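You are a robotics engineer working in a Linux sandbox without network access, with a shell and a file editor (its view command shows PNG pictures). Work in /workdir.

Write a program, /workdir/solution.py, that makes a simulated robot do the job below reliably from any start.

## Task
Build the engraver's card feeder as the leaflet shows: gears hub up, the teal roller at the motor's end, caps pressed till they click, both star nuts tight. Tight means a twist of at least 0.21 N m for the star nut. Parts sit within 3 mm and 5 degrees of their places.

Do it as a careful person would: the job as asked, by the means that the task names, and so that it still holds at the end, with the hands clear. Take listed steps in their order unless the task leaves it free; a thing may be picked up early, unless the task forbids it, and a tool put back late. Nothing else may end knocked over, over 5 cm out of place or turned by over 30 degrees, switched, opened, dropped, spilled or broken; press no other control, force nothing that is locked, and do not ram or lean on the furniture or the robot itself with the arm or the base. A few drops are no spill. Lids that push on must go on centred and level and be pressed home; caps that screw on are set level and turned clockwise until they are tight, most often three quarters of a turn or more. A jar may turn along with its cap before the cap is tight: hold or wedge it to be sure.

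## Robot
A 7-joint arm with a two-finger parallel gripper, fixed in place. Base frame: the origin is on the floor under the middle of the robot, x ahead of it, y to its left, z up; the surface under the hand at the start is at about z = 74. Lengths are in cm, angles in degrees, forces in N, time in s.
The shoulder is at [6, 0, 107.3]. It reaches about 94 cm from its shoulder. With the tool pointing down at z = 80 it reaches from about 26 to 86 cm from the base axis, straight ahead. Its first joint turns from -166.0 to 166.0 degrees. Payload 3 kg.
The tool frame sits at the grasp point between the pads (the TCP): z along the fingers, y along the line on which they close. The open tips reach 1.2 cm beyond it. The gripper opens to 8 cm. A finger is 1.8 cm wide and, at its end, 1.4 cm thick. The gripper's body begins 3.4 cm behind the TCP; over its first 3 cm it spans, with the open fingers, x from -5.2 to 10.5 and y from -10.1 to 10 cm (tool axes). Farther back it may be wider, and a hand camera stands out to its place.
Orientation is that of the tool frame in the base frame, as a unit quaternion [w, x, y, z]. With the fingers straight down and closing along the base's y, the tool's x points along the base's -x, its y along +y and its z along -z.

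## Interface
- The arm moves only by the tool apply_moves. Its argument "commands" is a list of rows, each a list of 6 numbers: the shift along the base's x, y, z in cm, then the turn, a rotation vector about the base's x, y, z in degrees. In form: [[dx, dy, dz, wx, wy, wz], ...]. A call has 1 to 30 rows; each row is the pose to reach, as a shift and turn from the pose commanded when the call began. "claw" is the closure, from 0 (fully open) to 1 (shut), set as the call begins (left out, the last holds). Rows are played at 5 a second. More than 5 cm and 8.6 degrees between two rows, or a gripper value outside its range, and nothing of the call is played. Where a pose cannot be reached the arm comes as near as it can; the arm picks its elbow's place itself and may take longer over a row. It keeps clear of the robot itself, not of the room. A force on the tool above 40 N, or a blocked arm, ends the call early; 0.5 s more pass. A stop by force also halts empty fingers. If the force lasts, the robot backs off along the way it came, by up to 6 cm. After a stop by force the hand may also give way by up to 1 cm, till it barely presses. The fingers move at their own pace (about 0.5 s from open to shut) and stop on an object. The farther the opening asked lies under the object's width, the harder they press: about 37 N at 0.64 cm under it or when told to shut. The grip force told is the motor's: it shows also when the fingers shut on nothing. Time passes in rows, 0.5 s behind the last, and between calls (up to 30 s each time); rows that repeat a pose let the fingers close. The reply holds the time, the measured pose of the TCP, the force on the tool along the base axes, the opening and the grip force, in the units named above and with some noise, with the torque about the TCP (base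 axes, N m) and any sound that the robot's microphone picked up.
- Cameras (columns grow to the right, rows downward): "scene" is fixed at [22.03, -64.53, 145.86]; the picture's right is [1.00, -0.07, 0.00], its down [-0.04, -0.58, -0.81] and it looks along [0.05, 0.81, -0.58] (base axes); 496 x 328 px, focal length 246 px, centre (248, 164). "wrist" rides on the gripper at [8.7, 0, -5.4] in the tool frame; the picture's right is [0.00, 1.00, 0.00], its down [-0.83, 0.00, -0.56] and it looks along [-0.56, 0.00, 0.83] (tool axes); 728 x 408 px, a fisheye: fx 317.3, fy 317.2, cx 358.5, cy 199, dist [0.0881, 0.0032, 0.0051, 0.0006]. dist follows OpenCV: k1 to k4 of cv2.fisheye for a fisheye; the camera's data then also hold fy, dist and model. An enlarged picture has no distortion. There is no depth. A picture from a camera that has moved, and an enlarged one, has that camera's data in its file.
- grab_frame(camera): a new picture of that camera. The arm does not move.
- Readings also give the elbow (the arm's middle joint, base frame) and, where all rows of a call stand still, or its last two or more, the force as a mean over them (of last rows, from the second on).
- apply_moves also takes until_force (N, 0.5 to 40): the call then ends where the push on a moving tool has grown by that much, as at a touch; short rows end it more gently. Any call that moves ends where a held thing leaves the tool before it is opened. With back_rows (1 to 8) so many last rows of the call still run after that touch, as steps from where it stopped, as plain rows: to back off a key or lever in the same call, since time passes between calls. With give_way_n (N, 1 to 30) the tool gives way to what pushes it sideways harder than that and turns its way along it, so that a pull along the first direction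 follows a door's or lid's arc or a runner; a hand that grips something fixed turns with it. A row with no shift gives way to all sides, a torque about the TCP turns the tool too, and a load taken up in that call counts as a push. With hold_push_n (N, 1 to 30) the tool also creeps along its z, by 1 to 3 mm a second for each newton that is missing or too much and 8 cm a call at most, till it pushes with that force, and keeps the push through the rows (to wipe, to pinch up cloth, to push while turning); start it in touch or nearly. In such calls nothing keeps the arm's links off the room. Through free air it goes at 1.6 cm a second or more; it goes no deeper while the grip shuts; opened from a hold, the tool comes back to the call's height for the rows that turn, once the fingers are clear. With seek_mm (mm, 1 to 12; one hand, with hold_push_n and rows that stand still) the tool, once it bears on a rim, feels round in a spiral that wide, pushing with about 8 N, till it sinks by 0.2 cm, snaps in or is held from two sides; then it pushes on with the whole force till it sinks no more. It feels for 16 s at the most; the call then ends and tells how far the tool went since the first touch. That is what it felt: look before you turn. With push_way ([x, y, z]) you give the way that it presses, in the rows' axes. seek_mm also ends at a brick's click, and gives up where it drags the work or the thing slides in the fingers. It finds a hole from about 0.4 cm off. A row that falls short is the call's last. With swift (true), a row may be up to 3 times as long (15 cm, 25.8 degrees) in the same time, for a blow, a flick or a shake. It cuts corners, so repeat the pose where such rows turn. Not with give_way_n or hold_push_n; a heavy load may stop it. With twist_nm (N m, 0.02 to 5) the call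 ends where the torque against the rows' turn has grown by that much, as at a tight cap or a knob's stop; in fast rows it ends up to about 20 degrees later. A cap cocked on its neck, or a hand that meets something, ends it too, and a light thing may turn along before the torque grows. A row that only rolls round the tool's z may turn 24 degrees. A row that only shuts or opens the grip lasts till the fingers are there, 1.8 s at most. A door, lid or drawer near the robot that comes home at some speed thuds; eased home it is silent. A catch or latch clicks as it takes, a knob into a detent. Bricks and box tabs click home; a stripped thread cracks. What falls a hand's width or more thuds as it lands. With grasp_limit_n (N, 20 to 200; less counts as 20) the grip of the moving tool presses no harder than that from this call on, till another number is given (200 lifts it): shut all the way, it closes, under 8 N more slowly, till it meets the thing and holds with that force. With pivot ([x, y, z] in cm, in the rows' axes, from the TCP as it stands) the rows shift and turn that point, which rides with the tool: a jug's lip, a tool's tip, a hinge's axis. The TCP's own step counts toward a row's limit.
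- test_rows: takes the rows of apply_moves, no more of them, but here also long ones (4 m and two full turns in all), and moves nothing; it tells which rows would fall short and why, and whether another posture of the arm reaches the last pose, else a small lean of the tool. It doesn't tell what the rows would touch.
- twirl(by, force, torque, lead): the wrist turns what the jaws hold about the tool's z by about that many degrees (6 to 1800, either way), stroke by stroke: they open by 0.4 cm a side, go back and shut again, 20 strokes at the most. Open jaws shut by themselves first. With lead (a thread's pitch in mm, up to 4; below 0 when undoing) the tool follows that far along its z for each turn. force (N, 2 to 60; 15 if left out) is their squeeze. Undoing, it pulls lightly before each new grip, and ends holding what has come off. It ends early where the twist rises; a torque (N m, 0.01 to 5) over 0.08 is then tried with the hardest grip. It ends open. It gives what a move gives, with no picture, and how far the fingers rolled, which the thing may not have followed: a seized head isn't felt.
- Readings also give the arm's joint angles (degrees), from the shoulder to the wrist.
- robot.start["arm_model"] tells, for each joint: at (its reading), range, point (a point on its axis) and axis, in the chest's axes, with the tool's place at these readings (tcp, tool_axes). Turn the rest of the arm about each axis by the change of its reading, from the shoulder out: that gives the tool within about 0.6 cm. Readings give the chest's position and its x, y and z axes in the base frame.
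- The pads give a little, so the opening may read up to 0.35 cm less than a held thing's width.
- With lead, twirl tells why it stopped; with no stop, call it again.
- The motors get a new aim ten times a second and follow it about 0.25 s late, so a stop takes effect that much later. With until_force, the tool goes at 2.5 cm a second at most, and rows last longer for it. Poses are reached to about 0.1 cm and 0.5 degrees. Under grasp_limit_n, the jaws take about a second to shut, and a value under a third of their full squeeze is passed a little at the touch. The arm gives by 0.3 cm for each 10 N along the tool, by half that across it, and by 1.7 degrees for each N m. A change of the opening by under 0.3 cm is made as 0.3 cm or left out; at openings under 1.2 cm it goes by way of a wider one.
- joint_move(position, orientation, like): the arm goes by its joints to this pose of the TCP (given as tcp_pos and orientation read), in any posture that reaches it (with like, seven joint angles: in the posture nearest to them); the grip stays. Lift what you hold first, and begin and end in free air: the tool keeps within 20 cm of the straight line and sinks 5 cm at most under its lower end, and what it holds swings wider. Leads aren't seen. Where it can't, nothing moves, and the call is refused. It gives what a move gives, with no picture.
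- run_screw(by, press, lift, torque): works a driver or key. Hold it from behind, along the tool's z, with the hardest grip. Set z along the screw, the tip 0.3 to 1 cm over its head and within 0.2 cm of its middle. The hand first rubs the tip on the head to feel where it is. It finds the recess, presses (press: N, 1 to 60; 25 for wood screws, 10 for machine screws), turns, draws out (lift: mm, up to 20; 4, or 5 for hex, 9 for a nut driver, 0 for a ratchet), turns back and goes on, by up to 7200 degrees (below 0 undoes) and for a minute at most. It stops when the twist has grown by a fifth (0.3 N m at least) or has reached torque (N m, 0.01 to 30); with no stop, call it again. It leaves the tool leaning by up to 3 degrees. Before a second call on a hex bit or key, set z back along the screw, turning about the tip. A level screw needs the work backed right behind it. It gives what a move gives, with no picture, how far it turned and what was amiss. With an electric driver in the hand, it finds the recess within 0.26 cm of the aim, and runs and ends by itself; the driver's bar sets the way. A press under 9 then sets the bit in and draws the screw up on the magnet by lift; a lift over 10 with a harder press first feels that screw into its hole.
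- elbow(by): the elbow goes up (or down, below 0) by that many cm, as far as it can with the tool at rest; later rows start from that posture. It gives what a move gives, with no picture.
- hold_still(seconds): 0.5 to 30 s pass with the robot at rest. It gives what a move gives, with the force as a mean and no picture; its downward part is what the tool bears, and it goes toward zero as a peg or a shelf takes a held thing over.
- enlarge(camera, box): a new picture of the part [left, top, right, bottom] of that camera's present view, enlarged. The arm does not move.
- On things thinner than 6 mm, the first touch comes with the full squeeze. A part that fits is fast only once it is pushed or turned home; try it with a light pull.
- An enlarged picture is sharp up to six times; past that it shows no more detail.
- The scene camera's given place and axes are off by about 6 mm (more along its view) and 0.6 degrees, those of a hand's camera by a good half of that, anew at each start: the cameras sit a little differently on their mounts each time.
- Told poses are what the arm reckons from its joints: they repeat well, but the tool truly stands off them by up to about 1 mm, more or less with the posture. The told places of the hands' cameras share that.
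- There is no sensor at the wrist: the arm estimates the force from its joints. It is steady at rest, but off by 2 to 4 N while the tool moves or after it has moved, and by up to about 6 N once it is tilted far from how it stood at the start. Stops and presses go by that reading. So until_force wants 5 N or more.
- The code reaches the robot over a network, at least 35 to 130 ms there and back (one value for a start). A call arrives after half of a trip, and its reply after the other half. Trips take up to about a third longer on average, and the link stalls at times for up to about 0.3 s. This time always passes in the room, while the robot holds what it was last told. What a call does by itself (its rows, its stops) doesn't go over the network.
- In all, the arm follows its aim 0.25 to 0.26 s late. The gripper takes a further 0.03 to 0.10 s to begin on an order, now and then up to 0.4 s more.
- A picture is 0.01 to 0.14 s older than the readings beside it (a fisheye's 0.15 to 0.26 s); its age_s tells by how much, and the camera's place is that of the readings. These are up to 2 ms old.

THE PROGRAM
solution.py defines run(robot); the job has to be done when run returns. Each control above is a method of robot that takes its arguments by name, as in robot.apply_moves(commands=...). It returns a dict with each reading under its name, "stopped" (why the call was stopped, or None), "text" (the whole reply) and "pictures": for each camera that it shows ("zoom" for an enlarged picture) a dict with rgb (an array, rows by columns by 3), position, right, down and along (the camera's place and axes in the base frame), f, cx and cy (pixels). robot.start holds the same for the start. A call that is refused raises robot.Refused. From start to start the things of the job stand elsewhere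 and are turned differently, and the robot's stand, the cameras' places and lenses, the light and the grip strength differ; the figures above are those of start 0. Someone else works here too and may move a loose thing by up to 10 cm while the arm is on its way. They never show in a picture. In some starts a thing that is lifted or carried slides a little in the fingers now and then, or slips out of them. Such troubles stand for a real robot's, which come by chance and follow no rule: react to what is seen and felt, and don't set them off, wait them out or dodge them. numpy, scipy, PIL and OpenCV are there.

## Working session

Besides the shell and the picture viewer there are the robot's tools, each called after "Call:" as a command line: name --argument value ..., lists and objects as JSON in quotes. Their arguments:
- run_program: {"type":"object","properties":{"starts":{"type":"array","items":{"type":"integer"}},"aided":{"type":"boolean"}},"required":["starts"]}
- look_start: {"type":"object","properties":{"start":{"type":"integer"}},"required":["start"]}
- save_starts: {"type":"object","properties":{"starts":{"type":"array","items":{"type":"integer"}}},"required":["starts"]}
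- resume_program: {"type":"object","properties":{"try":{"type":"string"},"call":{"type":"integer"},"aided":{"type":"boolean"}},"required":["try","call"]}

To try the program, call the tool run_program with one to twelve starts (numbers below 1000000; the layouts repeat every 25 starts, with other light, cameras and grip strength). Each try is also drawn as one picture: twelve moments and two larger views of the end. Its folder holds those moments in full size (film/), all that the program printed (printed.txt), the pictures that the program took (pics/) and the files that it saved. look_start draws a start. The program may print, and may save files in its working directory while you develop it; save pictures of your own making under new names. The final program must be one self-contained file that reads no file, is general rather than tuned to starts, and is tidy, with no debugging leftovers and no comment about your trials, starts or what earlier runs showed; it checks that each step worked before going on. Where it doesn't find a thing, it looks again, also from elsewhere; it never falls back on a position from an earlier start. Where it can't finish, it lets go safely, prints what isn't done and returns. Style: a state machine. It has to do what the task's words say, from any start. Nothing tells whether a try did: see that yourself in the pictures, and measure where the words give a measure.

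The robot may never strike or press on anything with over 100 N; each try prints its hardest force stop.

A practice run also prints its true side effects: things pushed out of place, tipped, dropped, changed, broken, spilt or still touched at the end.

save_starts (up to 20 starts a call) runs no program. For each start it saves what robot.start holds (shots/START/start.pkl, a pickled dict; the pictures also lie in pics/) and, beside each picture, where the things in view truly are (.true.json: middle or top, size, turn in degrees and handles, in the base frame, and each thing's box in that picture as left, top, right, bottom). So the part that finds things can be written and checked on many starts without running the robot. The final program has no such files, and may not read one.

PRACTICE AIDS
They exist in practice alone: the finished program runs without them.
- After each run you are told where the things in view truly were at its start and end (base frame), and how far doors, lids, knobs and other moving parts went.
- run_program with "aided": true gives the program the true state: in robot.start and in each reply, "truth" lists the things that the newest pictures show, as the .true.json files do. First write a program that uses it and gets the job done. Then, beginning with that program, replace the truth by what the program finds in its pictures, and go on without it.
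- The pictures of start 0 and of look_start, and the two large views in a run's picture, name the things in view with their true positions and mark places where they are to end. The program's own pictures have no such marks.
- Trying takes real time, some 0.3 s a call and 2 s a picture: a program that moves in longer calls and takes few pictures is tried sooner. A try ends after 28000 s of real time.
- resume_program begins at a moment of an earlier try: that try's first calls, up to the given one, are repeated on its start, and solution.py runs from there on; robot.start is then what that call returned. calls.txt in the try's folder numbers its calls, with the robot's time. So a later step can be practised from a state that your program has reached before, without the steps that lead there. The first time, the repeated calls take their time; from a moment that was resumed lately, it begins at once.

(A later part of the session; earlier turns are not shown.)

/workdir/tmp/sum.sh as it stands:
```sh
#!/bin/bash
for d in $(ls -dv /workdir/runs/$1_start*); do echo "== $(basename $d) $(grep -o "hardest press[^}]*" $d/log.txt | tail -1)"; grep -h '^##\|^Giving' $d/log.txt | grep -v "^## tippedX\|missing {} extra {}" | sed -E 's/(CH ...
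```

Call:
run_program --starts '[14,17,21,23,3,5,7,9,11,13]'

```text
start 14: the program ran to its end; ended at 385 s after 217 calls; force stops 0; side effects: none; picture: runs/038_start14/film.png
truly, at the start (base frame, cm): feeder chassis middle [29.1, 43.3, 78.1], turned 13.0 degrees; feeder deck middle [5.2, 71.2, 75.7], turned -38.0 degrees; bearing bar middle [10.0, 77.4, 75.8], turned -38.0 degrees; drive gear middle [15.3, 53.8, 74.6], turned 14.0 degrees; drive roller middle [38.2, 23.1, 75.1], turned 38.0 degrees; cleaning roller middle [44.5, 35.6, 75.1], turned -21.0 degrees; drive gear middle [0.4, 60.1, 74.6], turned -6.0 degrees; drive roller middle [40.1, 28.2, 75.1], turned -17.0 degrees; pinch roller middle [57.3, 32.3, 75.1], turned 85.0 degrees; drive gear middle [-7.1, 61.3, 74.6], turned -136.0 degrees; drive roller middle [51.1, 27.0, 75.1], turned -116.0 degrees; pinch roller middle [45.6, 39.9, 75.1], turned 118.0 degrees; idler gear middle [9.2, 50.0, 74.6], turned 113.0 degrees; spacer sleeve middle [41.4, 54.0, 75.2], turned -170.0 degrees; idler gear middle [6.3, 55.0, 74.6], turned -34.0 degrees; spacer sleeve middle [70.4, 30.4, 75.2], turned 5.0 degrees
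truly, at the end (base frame, cm): feeder chassis middle [29.1, 43.3, 78.1], turned 13.0 degrees; feeder deck middle [5.2, 71.2, 75.7], turned -38.0 degrees; bearing bar middle [10.0, 77.4, 75.8], turned -38.0 degrees; drive gear middle [21.2, 42.8, 76.9], turned -119.0 degrees; drive roller middle [38.2, 23.1, 75.1], turned 38.0 degrees; cleaning roller middle [44.5, 35.6, 75.1], turned -21.0 degrees; drive gear middle [23.9, 41.3, 76.0], turned 2.0 degrees; drive roller middle [40.1, 28.2, 75.1], turned -17.0 degrees; pinch roller middle [57.3, 32.3, 75.1], turned 85.0 degrees; drive gear middle [29.3, 42.6, 76.0], turned 162.0 degrees; drive roller middle [51.1, 27.0, 75.1], turned -116.0 degrees; pinch roller middle [45.6, 39.9, 75.1], turned 118.0 degrees; idler gear middle [9.2, 50.0, 74.6], turned 113.0 degrees; spacer sleeve middle [41.4, 54.0, 75.2], turned -170.0 degrees; idler gear middle [6.3, 55.0, 74.6], turned -34.0 degrees; spacer sleeve middle [70.4, 30.4, 75.2], turned 5.0 degrees

start 17: the program ran to its end; ended at 802 s after 399 calls; force stops 0; side effects: none; picture: runs/038_start17/film.png
truly, at the start (base frame, cm): feeder chassis middle [50.5, 24.7, 78.1], turned 128.0 degrees; feeder deck middle [40.5, 53.5, 75.7], turned -56.0 degrees; bearing bar middle [47.0, 57.9, 75.8], turned -56.0 degrees; drive gear middle [33.3, 23.2, 74.6], turned -131.0 degrees; drive roller middle [44.2, 11.5, 75.1], turned 22.0 degrees; cleaning roller middle [65.3, 2.5, 75.1], turned -79.0 degrees; drive gear middle [28.8, 30.5, 74.6], turned -29.0 degrees; drive roller middle [55.8, -1.1, 75.1], turned -28.0 degrees; pinch roller middle [77.0, 4.9, 75.1], turned -76.0 degrees; drive gear middle [31.0, 53.2, 74.6], turned 97.0 degrees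; drive roller middle [63.3, -4.6, 75.1], turned 156.0 degrees; pinch roller middle [59.6, 3.2, 75.1], turned -13.0 degrees; idler gear middle [36.5, 35.1, 74.6], turned -178.0 degrees; spacer sleeve middle [83.2, 9.9, 75.2], turned 131.0 degrees; idler gear middle [24.3, 48.7, 74.6], turned 114.0 degrees; shaft cap middle [64.2, 14.7, 74.7], turned -71.0 degrees
truly, at the end (base frame, cm): feeder chassis middle [50.5, 24.7, 78.1], turned 128.0 degrees; feeder deck middle [52.1, 25.8, 77.2], turned 128.0 degrees; bearing bar middle [47.0, 57.9, 75.8], turned -56.0 degrees; drive roller middle [54.5, 20.6, 78.6], turned 39.0 degrees; drive roller middle [51.0, 25.1, 78.6], turned -34.0 degrees; drive roller middle [47.7, 29.5, 78.6], turned -37.0 degrees; spacer sleeve middle [56.6, 18.0, 78.7], turned 148.0 degrees; spacer sleeve middle [46.0, 31.1, 78.2], turned -51.0 degrees; shaft cap middle [64.2, 14.7, 74.7], turned -71.0 degrees; star nut middle [71.3, 1.6, 74.8], turned -80.0 degrees; star nut middle [74.5, -13.6, 74.8], turned 155.0 degrees; leaflet middle [74.3, 35.1, 87.3], turned -60.0 degrees; deck rest middle [42.8, 55.1, 74.7], turned -56.0 degrees

start 21: the program ran to its end; ended at 1535 s after 751 calls; force stops 0; side effects: none; picture: runs/038_start21/film.png
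truly, at the start (base frame, cm): feeder chassis middle [37.9, 33.8, 78.1], turned 168.0 degrees; feeder deck middle [21.6, 65.6, 75.7], turned -29.0 degrees; bearing bar middle [25.3, 72.4, 75.8], turned -29.0 degrees; drive gear middle [25.6, 50.1, 74.6], turned -54.0 degrees; drive roller middle [57.4, 22.0, 75.1], turned 152.0 degrees; cleaning roller middle [61.4, 36.4, 75.1], turned -21.0 degrees; drive gear middle [16.3, 46.6, 74.6], turned -55.0 degrees; drive roller middle [46.8, 18.8, 75.1], turned -39.0 degrees; pinch roller middle [52.5, 16.3, 75.1], turned 68.0 degrees; drive gear middle [13.9, 56.9, 74.6], turned -33.0 degrees; drive roller middle [55.4, 10.5, 75.1], turned -87.0 degrees; pinch roller middle [56.9, 29.6, 75.1], turned -62.0 degrees; idler gear middle [21.4, 43.8, 74.6], turned -5.0 degrees; spacer sleeve middle [37.4, 57.6, 75.2], turned -84.0 degrees; idler gear middle [11.5, 43.1, 74.6], turned -79.0 degrees; spacer sleeve middle [75.7, 37.7, 75.2], turned -75.0 degrees
truly, at the end (base frame, cm): feeder chassis middle [37.7, 33.7, 78.1], turned 168.0 degrees; feeder deck middle [38.1, 35.6, 77.2], turned 168.0 degrees; bearing bar middle [37.9, 34.4, 80.3], turned -12.0 degrees; drive roller middle [37.8, 34.4, 78.6], turned 179.0 degrees; cleaning roller middle [43.9, 35.8, 78.6], turned 174.0 degrees; drive gear middle [37.9, 34.4, 76.0], turned -82.0 degrees; drive roller middle [43.3, 33.2, 78.6], turned 97.0 degrees; pinch roller middle [38.4, 37.0, 78.6], turned 92.0 degrees; drive gear middle [32.4, 35.6, 76.0], turned -34.0 degrees; drive roller middle [32.4, 35.6, 78.6], turned -19.0 degrees; pinch roller middle [33.0, 38.1, 78.6], turned -64.0 degrees; idler gear middle [35.1, 35.0, 76.0], turned 150.0 degrees; spacer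 sleeve middle [29.1, 36.3, 78.7], turned -174.0 degrees; shaft cap middle [38.4, 37.0, 80.5], turned 102.0 degrees; shaft cap middle [32.9, 38.1, 80.5], turned -27.0 degrees; shaft cap middle [43.9, 35.8, 80.5], turned 28.0 degrees

start 23: the program ran to its end; ended at 1474 s after 729 calls; force stops 0; side effects: none; picture: runs/038_start23/film.png
truly, at the start (base frame, cm): feeder chassis middle [50.6, 48.2, 78.1], turned -47.0 degrees; feeder deck middle [31.5, 65.1, 75.7], turned -48.0 degrees; bearing bar middle [37.3, 70.3, 75.8], turned -48.0 degrees; drive gear middle [36.7, 44.8, 74.6], turned 24.0 degrees; drive roller middle [63.0, 28.3, 75.1], turned -134.0 degrees; cleaning roller middle [50.4, 18.9, 75.1], turned -10.0 degrees; drive gear middle [24.2, 56.5, 74.6], turned -61.0 degrees; drive roller middle [57.8, 15.8, 75.1], turned 23.0 degrees; pinch roller middle [65.3, 14.3, 75.1], turned 150.0 degrees; drive gear middle [11.6, 52.5, 74.6], turned -70.0 degrees; drive roller middle [59.5, 7.9, 75.1], turned -152.0 degrees; pinch roller middle [58.3, 34.1, 75.1], turned 100.0 degrees; idler gear middle [30.8, 37.9, 74.6], turned -40.0 degrees; spacer sleeve middle [46.7, 31.8, 75.2], turned 5.0 degrees; idler gear middle [19.4, 46.8, 74.6], turned -148.0 degrees; spacer sleeve middle [82.0, 11.5, 75.2], turned -136.0 degrees
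truly, at the end (base frame, cm): feeder chassis middle [50.5, 48.2, 78.1], turned -46.0 degrees; feeder deck middle [49.1, 46.9, 77.2], turned -46.0 degrees; bearing bar middle [50.0, 47.8, 80.3], turned -46.0 degrees; drive roller middle [46.2, 51.8, 78.6], turned -119.0 degrees; cleaning roller middle [44.3, 50.0, 78.6], turned -19.0 degrees; drive roller middle [50.1, 47.8, 78.6], turned 46.0 degrees; pinch roller middle [52.0, 41.9, 78.6], turned 148.0 degrees; drive roller middle [53.9, 43.7, 78.6], turned 171.0 degrees; pinch roller middle [48.2, 46.0, 78.6], turned -131.0 degrees; spacer sleeve middle [43.8, 54.3, 78.7], turned 39.0 degrees; spacer sleeve middle [56.3, 41.3, 78.7], turned -78.0 degrees; shaft cap middle [52.0, 41.9, 80.5], turned 111.0 degrees; shaft cap middle [48.1, 45.9, 80.5], turned -61.0 degrees; shaft cap middle [44.3, 50.0, 80.5], turned 98.0 degrees; star nut middle [43.8, 54.3, 81.5], turned -169.0 degrees; star nut middle [56.2, 41.2, 81.5], turned 115.0 degrees

start 3: the program ran to its end; ended at 652 s after 330 calls; force stops 0; side effects: none; picture: runs/038_start3/film.png
truly, at the start (base frame, cm): feeder chassis middle [48.4, 39.1, 78.1], turned 168.0 degrees; feeder deck middle [33.2, 65.2, 75.7], turned -41.0 degrees; bearing bar middle [38.3, 71.1, 75.8], turned -41.0 degrees; drive gear middle [32.9, 50.7, 74.6], turned -29.0 degrees; drive roller middle [42.9, 15.6, 75.1], turned 150.0 degrees; cleaning roller middle [69.1, 23.0, 75.1], turned -74.0 degrees; drive gear middle [26.1, 47.1, 74.6], turned -43.0 degrees; drive roller middle [62.6, 13.0, 75.1], turned -137.0 degrees; pinch roller middle [56.9, 7.5, 75.1], turned -128.0 degrees; drive gear middle [15.0, 63.3, 74.6], turned 8.0 degrees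; drive roller middle [64.7, 5.5, 75.1], turned -39.0 degrees; pinch roller middle [57.6, 24.5, 75.1], turned -49.0 degrees; idler gear middle [28.3, 55.4, 74.6], turned 61.0 degrees; spacer sleeve middle [30.8, 35.5, 75.2], turned 53.0 degrees; idler gear middle [20.1, 45.1, 74.6], turned 178.0 degrees; spacer sleeve middle [71.2, 8.0, 75.2], turned 176.0 degrees
truly, at the end (base frame, cm): feeder chassis middle [48.4, 39.1, 78.1], turned 168.0 degrees; feeder deck middle [48.9, 41.0, 77.2], turned 168.0 degrees; cleaning roller middle [69.1, 23.0, 75.1], turned -74.0 degrees; drive roller middle [50.8, 34.2, 76.9], turned -101.0 degrees; pinch roller middle [56.9, 7.5, 75.1], turned -128.0 degrees; drive roller middle [48.6, 39.8, 78.6], turned 3.0 degrees; pinch roller middle [57.6, 24.5, 75.1], turned -49.0 degrees; spacer sleeve middle [71.2, 8.0, 75.2], turned 176.0 degrees; shaft cap middle [66.2, 19.6, 74.7], turned 13.0 degrees; shaft cap middle [77.7, 27.8, 74.7], turned -131.0 degrees; shaft cap middle [72.0, 25.7, 74.7], turned -119.0 degrees; star nut middle [62.8, 26.1, 74.8], turned -28.0 degrees; star nut middle [74.4, 13.3, 74.8], turned 83.0 degrees

start 5: the program ran to its end; ended at 395 s after 205 calls; force stops 0; side effects: none; picture: runs/038_start5/film.png
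truly, at the start (base frame, cm): feeder chassis middle [46.9, 34.0, 78.1], turned -144.0 degrees; feeder deck middle [32.3, 64.6, 75.7], turned -42.0 degrees; bearing bar middle [37.5, 70.4, 75.8], turned -42.0 degrees; drive gear middle [33.1, 44.7, 74.6], turned 1.0 degrees; drive roller middle [62.2, 21.1, 75.1], turned -156.0 degrees; cleaning roller middle [65.3, 34.0, 75.1], turned 129.0 degrees; drive gear middle [29.6, 37.5, 74.6], turned 142.0 degrees; drive roller middle [61.1, 5.9, 75.1], turned 86.0 degrees; pinch roller middle [69.6, 8.1, 75.1], turned -73.0 degrees; drive gear middle [28.4, 57.3, 74.6], turned -42.0 degrees; drive roller middle [78.1, 11.7, 75.1], turned -35.0 degrees; pinch roller middle [57.7, 26.7, 75.1], turned -116.0 degrees; spacer sleeve middle [60.2, 31.0, 75.2], turned 28.0 degrees; shaft cap middle [60.3, 47.8, 74.7], turned -98.0 degrees; shaft cap middle [68.3, 30.4, 74.7], turned -162.0 degrees; shaft cap middle [84.1, 17.4, 74.7], turned -122.0 degrees
truly, at the end (base frame, cm): feeder chassis middle [46.9, 34.0, 78.1], turned -145.0 degrees; feeder deck middle [32.3, 64.6, 75.7], turned -42.0 degrees; bearing bar middle [37.5, 70.4, 75.8], turned -42.0 degrees; drive gear middle [51.0, 37.8, 76.0], turned 66.0 degrees; drive roller middle [62.2, 21.1, 75.1], turned -156.0 degrees; cleaning roller middle [65.3, 34.0, 75.1], turned 129.0 degrees; drive gear middle [46.4, 34.6, 76.0], turned 127.0 degrees; drive roller middle [61.1, 5.9, 75.1], turned 86.0 degrees; pinch roller middle [69.6, 8.1, 75.1], turned -73.0 degrees; drive gear middle [41.9, 31.3, 76.0], turned -87.0 degrees; drive roller middle [78.1, 11.7, 75.1], turned -35.0 degrees; pinch roller middle [57.7, 26.7, 75.1], turned -116.0 degrees; idler gear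 middle [48.7, 36.2, 76.0], turned -162.0 degrees; spacer sleeve middle [77.8, 28.5, 75.2], turned -133.0 degrees; idler gear middle [43.1, 35.9, 76.0], turned 80.0 degrees; spacer sleeve middle [60.2, 31.0, 75.2], turned 28.0 degrees

start 7: the program ran to its end; ended at 894 s after 517 calls; force stops 0; side effects: none; picture: runs/038_start7/film.png
truly, at the start (base frame, cm): feeder chassis middle [53.8, 26.2, 78.1], turned 50.0 degrees; feeder deck middle [41.3, 51.2, 75.7], turned -59.0 degrees; bearing bar middle [47.9, 55.3, 75.8], turned -59.0 degrees; drive gear middle [47.9, 38.8, 74.6], turned 164.0 degrees; drive roller middle [43.3, 13.8, 75.1], turned -145.0 degrees; cleaning roller middle [60.7, 4.8, 75.1], turned -67.0 degrees; drive gear middle [31.0, 31.1, 74.6], turned -134.0 degrees; drive roller middle [43.3, 5.0, 75.1], turned -91.0 degrees; pinch roller middle [63.3, -3.5, 75.1], turned -26.0 degrees; drive gear middle [21.3, 57.6, 74.6], turned -5.0 degrees; drive roller middle [55.4, -0.4, 75.1], turned 77.0 degrees; pinch roller middle [59.1, 11.8, 75.1], turned -180.0 degrees; idler gear middle [37.6, 33.5, 74.6], turned 160.0 degrees; spacer sleeve middle [49.2, 6.8, 75.2], turned -31.0 degrees; idler gear middle [19.1, 43.9, 74.6], turned -122.0 degrees; spacer sleeve middle [36.4, 17.7, 75.2], turned 42.0 degrees
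truly, at the end (base frame, cm): feeder chassis middle [53.8, 26.2, 78.1], turned 50.0 degrees; feeder deck middle [55.3, 25.0, 77.2], turned 50.0 degrees; bearing bar middle [47.9, 55.3, 75.8], turned -59.0 degrees; drive gear middle [50.7, 21.5, 76.0], turned 73.0 degrees; drive roller middle [50.7, 21.5, 78.6], turned 155.0 degrees; cleaning roller middle [52.7, 19.8, 78.5], turned 27.0 degrees; drive gear middle [54.3, 25.8, 76.0], turned -124.0 degrees; drive roller middle [54.3, 25.8, 78.6], turned -41.0 degrees; pinch roller middle [59.9, 28.4, 78.5], turned 68.0 degrees; drive gear middle [57.9, 30.1, 76.0], turned 25.0 degrees; drive roller middle [58.0, 30.1, 78.6], turned 14.0 degrees; pinch roller middle [56.3, 24.1, 78.5], turned -111.0 degrees; idler gear middle [52.5, 23.7, 76.0], turned 110.0 degrees; spacer sleeve middle [60.1, 32.7, 78.7], turned -10.0 degrees; idler gear middle [56.1, 27.9, 76.0], turned -177.0 degrees; spacer sleeve middle [48.5, 18.9, 78.7], turned 45.0 degrees

start 9: the program crashed; ended at 498 s after 313 calls; force stops 0; side effects: none; picture: runs/038_start9/film.png
truly, at the start (base frame, cm): feeder chassis middle [62.1, 4.4, 78.1], turned -178.0 degrees; feeder deck middle [56.3, 42.8, 75.7], turned -87.0 degrees; bearing bar middle [64.0, 43.3, 75.8], turned -87.0 degrees; drive gear middle [56.3, 15.4, 74.6], turned 91.0 degrees; drive roller middle [39.8, 4.0, 75.1], turned -162.0 degrees; cleaning roller middle [66.2, -5.6, 75.1], turned -177.0 degrees; drive gear middle [44.9, 20.8, 74.6], turned 160.0 degrees; drive roller middle [48.0, -6.4, 75.1], turned -35.0 degrees; pinch roller middle [42.4, -10.6, 75.1], turned 153.0 degrees; drive gear middle [46.9, 37.4, 74.6], turned -132.0 degrees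; drive roller middle [49.8, -13.1, 75.1], turned -20.0 degrees; pinch roller middle [44.8, -0.2, 75.1], turned -91.0 degrees; idler gear middle [38.7, 24.4, 74.6], turned 13.0 degrees; spacer sleeve middle [52.2, -23.6, 75.2], turned 157.0 degrees; idler gear middle [36.9, 31.4, 74.6], turned 123.0 degrees; spacer sleeve middle [43.6, 11.6, 75.2], turned -141.0 degrees
truly, at the end (base frame, cm): feeder chassis middle [62.1, 4.4, 78.1], turned -178.0 degrees; feeder deck middle [62.0, 6.4, 77.2], turned -178.0 degrees; bearing bar middle [64.0, 43.3, 75.8], turned -87.0 degrees; drive roller middle [56.5, 4.9, 78.6], turned -160.0 degrees; cleaning roller middle [66.2, -5.6, 75.1], turned -177.0 degrees; drive gear middle [62.1, 5.1, 76.0], turned 141.0 degrees; drive roller middle [67.7, 5.2, 78.6], turned 82.0 degrees; pinch roller middle [42.4, -10.6, 75.1], turned 153.0 degrees; drive gear middle [56.5, 5.0, 76.0], turned -143.0 degrees; drive roller middle [62.1, 5.0, 78.6], turned 10.0 degrees; pinch roller middle [44.8, -0.2, 75.1], turned -91.0 degrees; spacer sleeve middle [54.4, -9.4, 75.2], turned 177.0 degrees; idler gear middle [59.3, 5.0, 76.0], turned 54.0 degrees; shaft cap middle [61.4, -14.3, 74.7], turned 80.0 degrees; shaft cap middle [60.9, -10.3, 74.7], turned -28.0 degrees; shaft cap middle [75.3, -14.0, 74.7], turned 51.0 degrees
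Traceback (most recent call last):
  File "solution.py", line 1867, in run
    state=_EACH(b,state)
  File "solution.py", line 1909, in _EACH
    arm.follow(path[:k+1]); arm.follow([path[min(k+1,len(path)-1)]],claw=0.0); arm.jaws(0)
                            ~~~~~~~~~~^^^^^^^^^^^^^^^^^^^^^^^^^^^^^^^^^^^^^^^
  File "solution.py", line 963, in follow
    self.note(self.robot.apply_moves(commands=[step_to(self.aim, p).tolist() for p in chunk], **options))
              ~~~~~~~~~~~~~~~~~~~~~~^^^^^^^^^^^^^^^^^^^^^^^^^^^^^^^^^^^^^^^^^^^^^^^^^^^^^^^^^^^^^^^^^^^^
  File "solution.py", line 1835, in call
    r=getattr(s.r,name)(**k); s.n+=1; _G[0]=max(_G[0],r.get('grip_force',0))
Refused: row 1 steps farther than a row can; nothing moved

start 11: the program ran to its end; ended at 391 s after 226 calls; force stops 0; side effects: none; picture: runs/038_start11/film.png
truly, at the start (base frame, cm): feeder chassis middle [43.6, 30.3, 78.1], turned -133.0 degrees; feeder deck middle [40.0, 57.0, 75.7], turned -64.0 degrees; bearing bar middle [47.0, 60.4, 75.8], turned -64.0 degrees; drive gear middle [35.7, 46.0, 74.6], turned -77.0 degrees; drive roller middle [46.5, 14.3, 75.1], turned 73.0 degrees; cleaning roller middle [55.0, 17.9, 75.1], turned -53.0 degrees; drive gear middle [29.8, 53.8, 74.6], turned -36.0 degrees; drive roller middle [50.2, 7.8, 75.1], turned -91.0 degrees; pinch roller middle [56.6, -4.9, 75.1], turned -17.0 degrees; drive gear middle [21.7, 63.0, 74.6], turned -19.0 degrees; drive roller middle [55.7, 1.9, 75.1], turned -36.0 degrees; pinch roller middle [56.5, 11.4, 75.1], turned -107.0 degrees; idler gear middle [24.8, 37.5, 74.6], turned 37.0 degrees; spacer sleeve middle [52.4, 21.8, 75.2], turned 122.0 degrees; idler gear middle [26.9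, 42.9, 74.6], turned -103.0 degrees; spacer sleeve middle [65.2, 26.2, 75.2], turned -98.0 degrees
truly, at the end (base frame, cm): feeder chassis middle [43.7, 30.2, 78.1], turned -134.0 degrees; feeder deck middle [40.0, 57.0, 75.7], turned -64.0 degrees; bearing bar middle [47.0, 60.4, 75.8], turned -64.0 degrees; drive gear middle [47.0, 34.7, 76.0], turned -38.0 degrees; drive roller middle [46.5, 14.3, 75.1], turned 73.0 degrees; cleaning roller middle [55.0, 17.9, 75.1], turned -53.0 degrees; drive gear middle [43.1, 30.7, 76.0], turned -50.0 degrees; drive roller middle [50.2, 7.8, 75.1], turned -91.0 degrees; pinch roller middle [56.6, -4.9, 75.1], turned -17.0 degrees; drive gear middle [39.3, 26.7, 76.0], turned -43.0 degrees; drive roller middle [55.7, 1.9, 75.1], turned -36.0 degrees; pinch roller middle [56.5, 11.4, 75.1], turned -107.0 degrees; idler gear middle [42.2, 34.0, 76.0], turned -10.0 degrees; spacer sleeve middle [52.4, 21.8, 75.2], turned 122.0 degrees; idler gear middle [45.1, 32.7, 76.0], turned 143.0 degrees; spacer sleeve middle [65.2, 26.2, 75.2], turned -98.0 degrees

start 13: the program ran to its end; ended at 320 s after 177 calls; force stops 0; side effects: none; picture: runs/038_start13/film.png
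truly, at the start (base frame, cm): feeder chassis middle [46.3, 32.0, 78.1], turned -147.0 degrees; feeder deck middle [35.8, 54.1, 75.7], turned -43.0 degrees; bearing bar middle [41.2, 59.8, 75.8], turned -43.0 degrees; drive gear middle [29.6, 45.7, 74.6], turned -102.0 degrees; drive roller middle [45.0, 10.8, 75.1], turned -34.0 degrees; cleaning roller middle [55.8, 11.0, 75.1], turned 168.0 degrees; drive gear middle [22.0, 48.6, 74.6], turned -100.0 degrees; drive roller middle [50.5, 17.0, 75.1], turned -29.0 degrees; pinch roller middle [63.1, 21.5, 75.1], turned -62.0 degrees; drive gear middle [20.3, 62.2, 74.6], turned -103.0 degrees; drive roller middle [54.7, 0.3, 75.1], turned -19.0 degrees; pinch roller middle [58.1, 15.3, 75.1], turned 76.0 degrees; idler gear middle [22.7, 37.9, 74.6], turned -79.0 degrees; spacer sleeve middle [75.1, 17.2, 75.2], turned -19.0 degrees; spacer sleeve middle [61.5, 4.7, 75.2], turned 131.0 degrees; shaft cap middle [64.5, 33.5, 74.7], turned -11.0 degrees
truly, at the end (base frame, cm): feeder chassis middle [46.3, 32.0, 78.1], turned -147.0 degrees; feeder deck middle [35.8, 54.1, 75.7], turned -43.0 degrees; bearing bar middle [41.2, 59.8, 75.8], turned -43.0 degrees; drive gear middle [47.2, 36.1, 76.0], turned -66.0 degrees; drive roller middle [45.0, 10.8, 75.1], turned -34.0 degrees; cleaning roller middle [55.8, 11.0, 75.1], turned 168.0 degrees; drive gear middle [50.7, 35.7, 76.0], turned -47.0 degrees; drive roller middle [50.5, 17.0, 75.1], turned -29.0 degrees; pinch roller middle [63.1, 21.5, 75.1], turned -62.0 degrees; drive gear middle [46.0, 32.6, 76.0], turned -146.0 degrees; drive roller middle [54.7, 0.3, 75.1], turned -19.0 degrees; pinch roller middle [58.1, 15.3, 75.1], turned 76.0 degrees;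 spacer sleeve middle [75.1, 17.2, 75.2], turned -19.0 degrees; spacer sleeve middle [61.5, 4.7, 75.2], turned 131.0 degrees; shaft cap middle [64.5, 33.5, 74.7], turned -11.0 degrees; shaft cap middle [69.2, 30.9, 74.7], turned -106.0 degrees
```

```bash
cd /workdir; tmp/sum.sh 038
```

```text
== 038_start3 
dropped 3 drive gear [10.4 -4.8  9.7] c94
3 drive gear c125: take SEARCH@94 CHO LOC SEARCH@101 fit
dropped 4 idler gear [ 2.9 -6.1  8.3] c146
4 idler gear c170: CHO LOC GRA LOC LOC GRA CAR SEARCH@146 fit
dropped 8 drive roller [-5.6  3.7  8.2] c242
8 drive roller c266: take SEARCH@242 fit
ing up: no drive roller is to be found where the hand can take it.
END done 8 calls 330 real 1460 grip 22.6 CHO SEARCH... CHO LOC CHO SEARCH@305 CHO SEARCH@330
== 038_start5 
dropped 5 idler gear [ 1.9 -4.1  8.8] c130
ing up: no idler gear is to be found where the hand can take it.
END done 4 calls 205 real 915 grip 38.5 take SEARCH@130 CHO LOC GRA CHO SEARCH@137 CHO LOC CHO SEARCH... CHO LOC GRA CHO SEARCH@204
== 038_start7 
dropped 3 drive gear [ 6.4  1.3 10.2] c102
3 drive gear c133: CHO LOC GRA LOC LOC GRA CAR SEARCH@102 CHO LOC SEARCH@109 fit
dropped 9 drive roller [ 0.5 -6.4  9.2] c246
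9 drive roller c286: take SEARCH@246 take SET_DOWN@257 fit
dropped 17 cap [ 6.9 -6.5  8.6] c452
ing up: no cap is to be found where the hand can take it.
END done 16 calls 517 real 1995 grip 39.8 take SEARCH@452 CHO LOC CHO SEARCH... CHO SEARCH@517
== 038_start9 
dropped 3 drive gear [ 5.5 -4.6  9. ] c94
3 drive gear c129: take SEARCH@94 take SEARCH@105 fit
dropped 7 drive roller [-4.2  0.5 10.2] c201
7 drive roller c233: take SEARCH@201 fit PRE CHE
== 038_start11 
dropped 1 drive gear [-6.3 -6.3  8.8] c50
1 drive gear c74: take SEARCH@50 fit
dropped 4 idler gear [-1.6 -4.1  9. ] c124
4 idler gear c166: take SEARCH@124 CHO LOC GRA take SET_DOWN@138 fit
ing up: no idler gear is to be found where the hand can take it.
END done 4 calls 226 real 909 grip 38.6 CHO SEARCH... CHO SEARCH@226
== 038_start13 
1 drive gear c71: CHO LOC GRA LOC LOC GRA CAR ALI THR REL CHE
dropped 2 drive gear [-0.  -2.4  9.5] c81
2 drive gear c117: take SEARCH@81 fit PRE CHE
ing up: no drive gear is to be found where the hand can take it.
END done 2 calls 177 real 876 grip 26.5 CHO SEARCH... CHO SEARCH@177
== 038_start14 
dropped 1 drive gear [-6.   1.2 10. ] c54
1 drive gear c138: take SEARCH@54 fit PRE CHE PRE CHE PRE CHE PRE CHE PRE CHE
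ing up: no drive gear is to be found where the hand can take it.
END done 2 calls 217 real 921 grip 22.6 CHO SEARCH... CHO SEARCH@217
== 038_start17 
5 idler gear c149: take ALI CAR ALI THR REL CHE
dropped 8 drive roller [-1.8 -0.2 10.1] c203
8 drive roller c227: take SEARCH@203 fit
dropped 9 drive roller [-4.5 -1.1 10.2] c237
9 drive roller c292: take SEARCH@237 take SET_DOWN@248 take SET_DOWN@263 fit
dropped 11 spacer sleeve [ 6.  -2.5 10.4] c323
ing up: no spacer sleeve is to be found where the hand can take it.
END done 10 calls 399 real 1715 grip 38.6 take SEARCH@323 CHO LOC CHO SEARCH@331 CHO LOC CHO SEARCH@337 CHO LOC CHO SEARCH@366 CHO SEARCH@369 CHO LOC CHO SEARCH@398
== 038_start21 
dropped 2 drive gear [10.5 -5.7  6.6] c73
2 drive gear c97: take SEARCH@73 fit
dropped 4 idler gear [ 5.8 -4.3  8.7] c127
4 idler gear c151: take SEARCH@127 fit
dropped 7 drive roller [-8.4  4.1  9.9] c208
7 drive roller c232: take SEARCH@208 fit
dropped 11 spacer sleeve [ 6.  -2.6 10.2] c314
11 spacer sleeve c356: CHO LOC GRA LOC LOC GRA CAR SEARCH@314 take SET_DOWN@328 fit
dropped 12 teal roller [-8.5 -4.4  9.1] c366
12 teal roller c391: take SEARCH@366 fit
dropped 13 red roller [-5.6 -3.1  9.9] c401
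13 red roller c439: take SEARCH@401 take SET_DOWN@412 fit
14 red roller c476: take SET_DOWN@447 fit
dropped 16 cap [-6.4 -6.5  7.8] c516
16 cap c550: take SEARCH@516 fit PRE CHE
17 cap c610: take SET_DOWN@557 take SET_DOWN@572 fit PRE CHE
dropped 19 star nut [-10.8  -0.6  10.9] c643
19 star nut c699: take SEARCH@643 take ALI THR SCR CHE TIG CHE TIG CHE
END done 20 calls 751 real 4155 grip 39.8 CHO
== 038_start23 
dropped 5 idler gear [-5.5 -5.9  8.7] c129
5 idler gear c170: take SEARCH@129 take SET_DOWN@140 fit
dropped 9 drive roller [11.7 -2.8 10.6] c242
9 drive roller c282: take SEARCH@242 take SET_DOWN@253 fit
dropped 12 teal roller [ 3.  -6.4  7.1] c334
12 teal roller c360: take SEARCH@334 fit
dropped 13 red roller [10.9 -3.3  9.4] c370
13 red roller c394: take SEARCH@370 fit
dropped 15 cap [-4.2 -2.4  9.6] c424
15 cap c459: take SEARCH@424 CHO LOC fit PRE CHE
16 cap c498: CHO LOC GRA LOC LOC GRA CAR ALI THR REL CHE PRE CHE
17 cap c591: CHO SEARCH@498 CHO LOC CHO SEARCH@505 take SET_DOWN@538 take SET_DOWN@555 fit PRE CHE
20 star nut c728: take SET_DOWN@671 take ALI THR SCR CHE TIG CHE TIG CHE
END done 20 calls 729 real 4080 grip 24.8 CHO
```

```bash
cd /workdir && for s in 3 5 7 11 13 14 17; do echo "== $s"; grep -n -A4 "^## dropped" runs/038_start$s/log.txt | grep -v "^[0-9]*-  c" | grep -v "CARRY\|^--" | tail -3| cut -c1-150; grep -h " top " runs/038_start$s/log.txt | cut -c1-120 | tail -8; done; ls runs/038_start3/pics | tail -3
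```

```text
== 3
180-SEARCH  c146
304:## dropped 8 drive roller [-5.6  3.7  8.2] c242
306-SEARCH  c242
   v37 top idler gear 1.00 [46.95 45.68 75.17] yaw -0.0 lean 0.0
   v37 top idler gear 0.76 [46.83 45.52 76.49] yaw 180.0 lean 179.9
   v38 top idler gear 0.95 [46.93 45.73 75.22] yaw -0.0 lean 0.0
   v38 top idler gear 0.79 [46.78 45.01 76.31] yaw 73.6 lean 86.9
   v74 top drive roller 0.83 [51.76 34.01 76.54] yaw 164.0 lean 89.1
   v74 top drive roller 0.83 [51.76 34.01 76.55] yaw 169.4 lean 89.1
   v74 top drive roller 0.83 [51.76 34.01 76.55] yaw 169.4 lean 89.1
   v74 top drive roller 0.83 [51.76 34.01 76.56] yaw 169.4 lean 89.2
== 5
144:## dropped 5 idler gear [ 1.9 -4.1  8.8] c130
146-SEARCH  c130
   v51 top idler gear 0.92 [43.09 35.76 76.60] yaw -180.0 lean 179.9
   v57 top idler gear 0.75 [42.96 35.84 76.55] yaw -180.0 lean 179.9
   v57 top idler gear 0.78 [42.62 35.44 76.42] yaw 56.4 lean 89.9
   v57 top idler gear 0.77 [42.64 35.45 76.41] yaw 49.1 lean 89.5
   v64 top idler gear 1.01 [43.13 35.82 76.55] yaw -180.0 lean 179.9
   v64 top idler gear 0.79 [43.41 35.88 76.42] yaw 21.8 lean 90.4
   v64 top idler gear 1.00 [43.13 35.84 75.27] yaw 0.0 lean 0.0
   v64 top idler gear 1.02 [43.13 35.82 76.55] yaw -180.0 lean 179.9
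== 7
304-SEARCH  c246
558:## dropped 17 cap [ 6.9 -6.5  8.6] c452
560-SEARCH  c452
   v31 top drive gear 1.00 [57.16 31.79 75.18] yaw -0.0 lean 0.0
   v31 top drive gear 0.73 [57.01 31.67 76.49] yaw -180.0 lean 180.0
   v32 top drive gear 1.00 [57.16 31.74 75.27] yaw 0.0 lean 0.0
   v32 top drive gear 0.75 [57.03 31.92 76.41] yaw -180.0 lean 179.8
   v32 top drive gear 1.00 [57.16 31.74 75.27] yaw 0.0 lean 0.0
   v32 top drive gear 0.76 [57.04 31.91 76.41] yaw -180.0 lean 179.8
   v96 top cap 0.99 [64.49 29.97 75.18] yaw -0.0 lean 0.0
   v96 top cap 1.03 [64.39 29.92 76.57] yaw 180.0 lean 179.9
== 11
47-SEARCH  c50
139:## dropped 4 idler gear [-1.6 -4.1  9. ] c124
141-SEARCH  c124
   v41 top idler gear 1.00 [42.27 33.97 75.17] yaw 0.0 lean 0.0
   v41 top idler gear 0.74 [42.07 34.01 76.51] yaw -180.0 lean 179.8
   v41 top idler gear 0.73 [42.07 34.01 76.51] yaw -180.0 lean 179.8
   v54 top idler gear 1.00 [42.18 33.98 75.16] yaw 0.0 lean 0.0
   v54 top idler gear 0.77 [42.82 33.92 76.36] yaw 5.0 lean 91.5
   v54 top idler gear 0.75 [41.89 33.76 76.31] yaw 1.3 lean 91.9
   v54 top idler gear 1.00 [42.18 33.98 75.16] yaw 0.0 lean 0.0
   v54 top idler gear 0.75 [42.16 33.87 76.52] yaw 180.0 lean 180.0
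== 13
84:## dropped 2 drive gear [-0.  -2.4  9.5] c81
86-SEARCH  c81
   v25 top drive gear 0.88 [56.04 33.83 75.18] yaw -0.0 lean 0.0
   v25 top drive gear 0.78 [50.49 30.20 76.74] yaw 37.4 lean 83.2
== 14
49:## dropped 1 drive gear [-6.   1.2 10. ] c54
51-SEARCH  c54
   v19 top drive gear 0.88 [20.71 42.62 75.22] yaw -0.0 lean 0.0
   v19 top drive gear 0.75 [32.16 41.77 76.79] yaw 122.7 lean 87.8
   v19 top drive gear 0.74 [36.95 42.61 76.73] yaw 130.8 lean 89.8
   v19 top drive gear 0.86 [36.53 42.67 75.20] yaw -0.0 lean 0.0
== 17
394:## dropped 11 spacer sleeve [ 6.  -2.5 10.4] c323
396-SEARCH  c323
398-   v70 small cap 1.00
   v70 top spacer sleeve 0.92 [44.96 30.20 78.28] yaw 44.3 lean 89.5
   v70 top spacer sleeve 0.91 [44.96 30.20 78.28] yaw 45.2 lean 89.5
   v72 top spacer sleeve 0.75 [44.81 30.45 78.33] yaw -140.5 lean 90.5
   v78 top spacer sleeve 0.85 [44.92 30.21 78.30] yaw -139.3 lean 90.2
   v92 top spacer sleeve 0.80 [49.46 24.07 76.05] yaw 159.7 lean 89.1
   v92 top spacer sleeve 0.75 [48.58 23.97 76.04] yaw -120.2 lean 90.0
   v92 top spacer sleeve 0.86 [49.70 24.95 76.03] yaw -11.3 lean 91.5
   v94 top spacer sleeve 0.86 [44.92 30.22 78.31] yaw 36.0 lean 89.8
368_zoom.png
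369_zoom.json
369_zoom.png
```

```bash
cd /workdir && python3 tmp/m1.py 420 038_start3:74 038_start5:64 038_start7:96 038_start11:54 038_start13:25 038_start14:19 038_start17:70 038_start5:51; cat tmp/m1.py
```

```text
import sys,glob,cv2,numpy as np
ims=[]
for a in sys.argv[2:]:
    run,n=a.split(':'); f=sorted(glob.glob(f"/workdir/runs/{run}/ov_{int(n):03d}_*.jpg"),key=lambda f:"small" not in f) or [sorted(glob.glob(f'/workdir/runs/{run}/pics/*zoom*.png'))[int(n)-1]]
    ims.append(cv2.resize(cv2.imread(f[-1]),(int(sys.argv[1]),)*2,interpolation=cv2.INTER_AREA))
c=min(len(ims),max(2,1500//int(sys.argv[1])))
while len(ims)%c: ims.append(ims[0]*0)
cv2.imwrite('/workdir/tmp/a.png',np.vstack([np.hstack(ims[i:i+c]) for i in range(0,len(ims),c)]))
```

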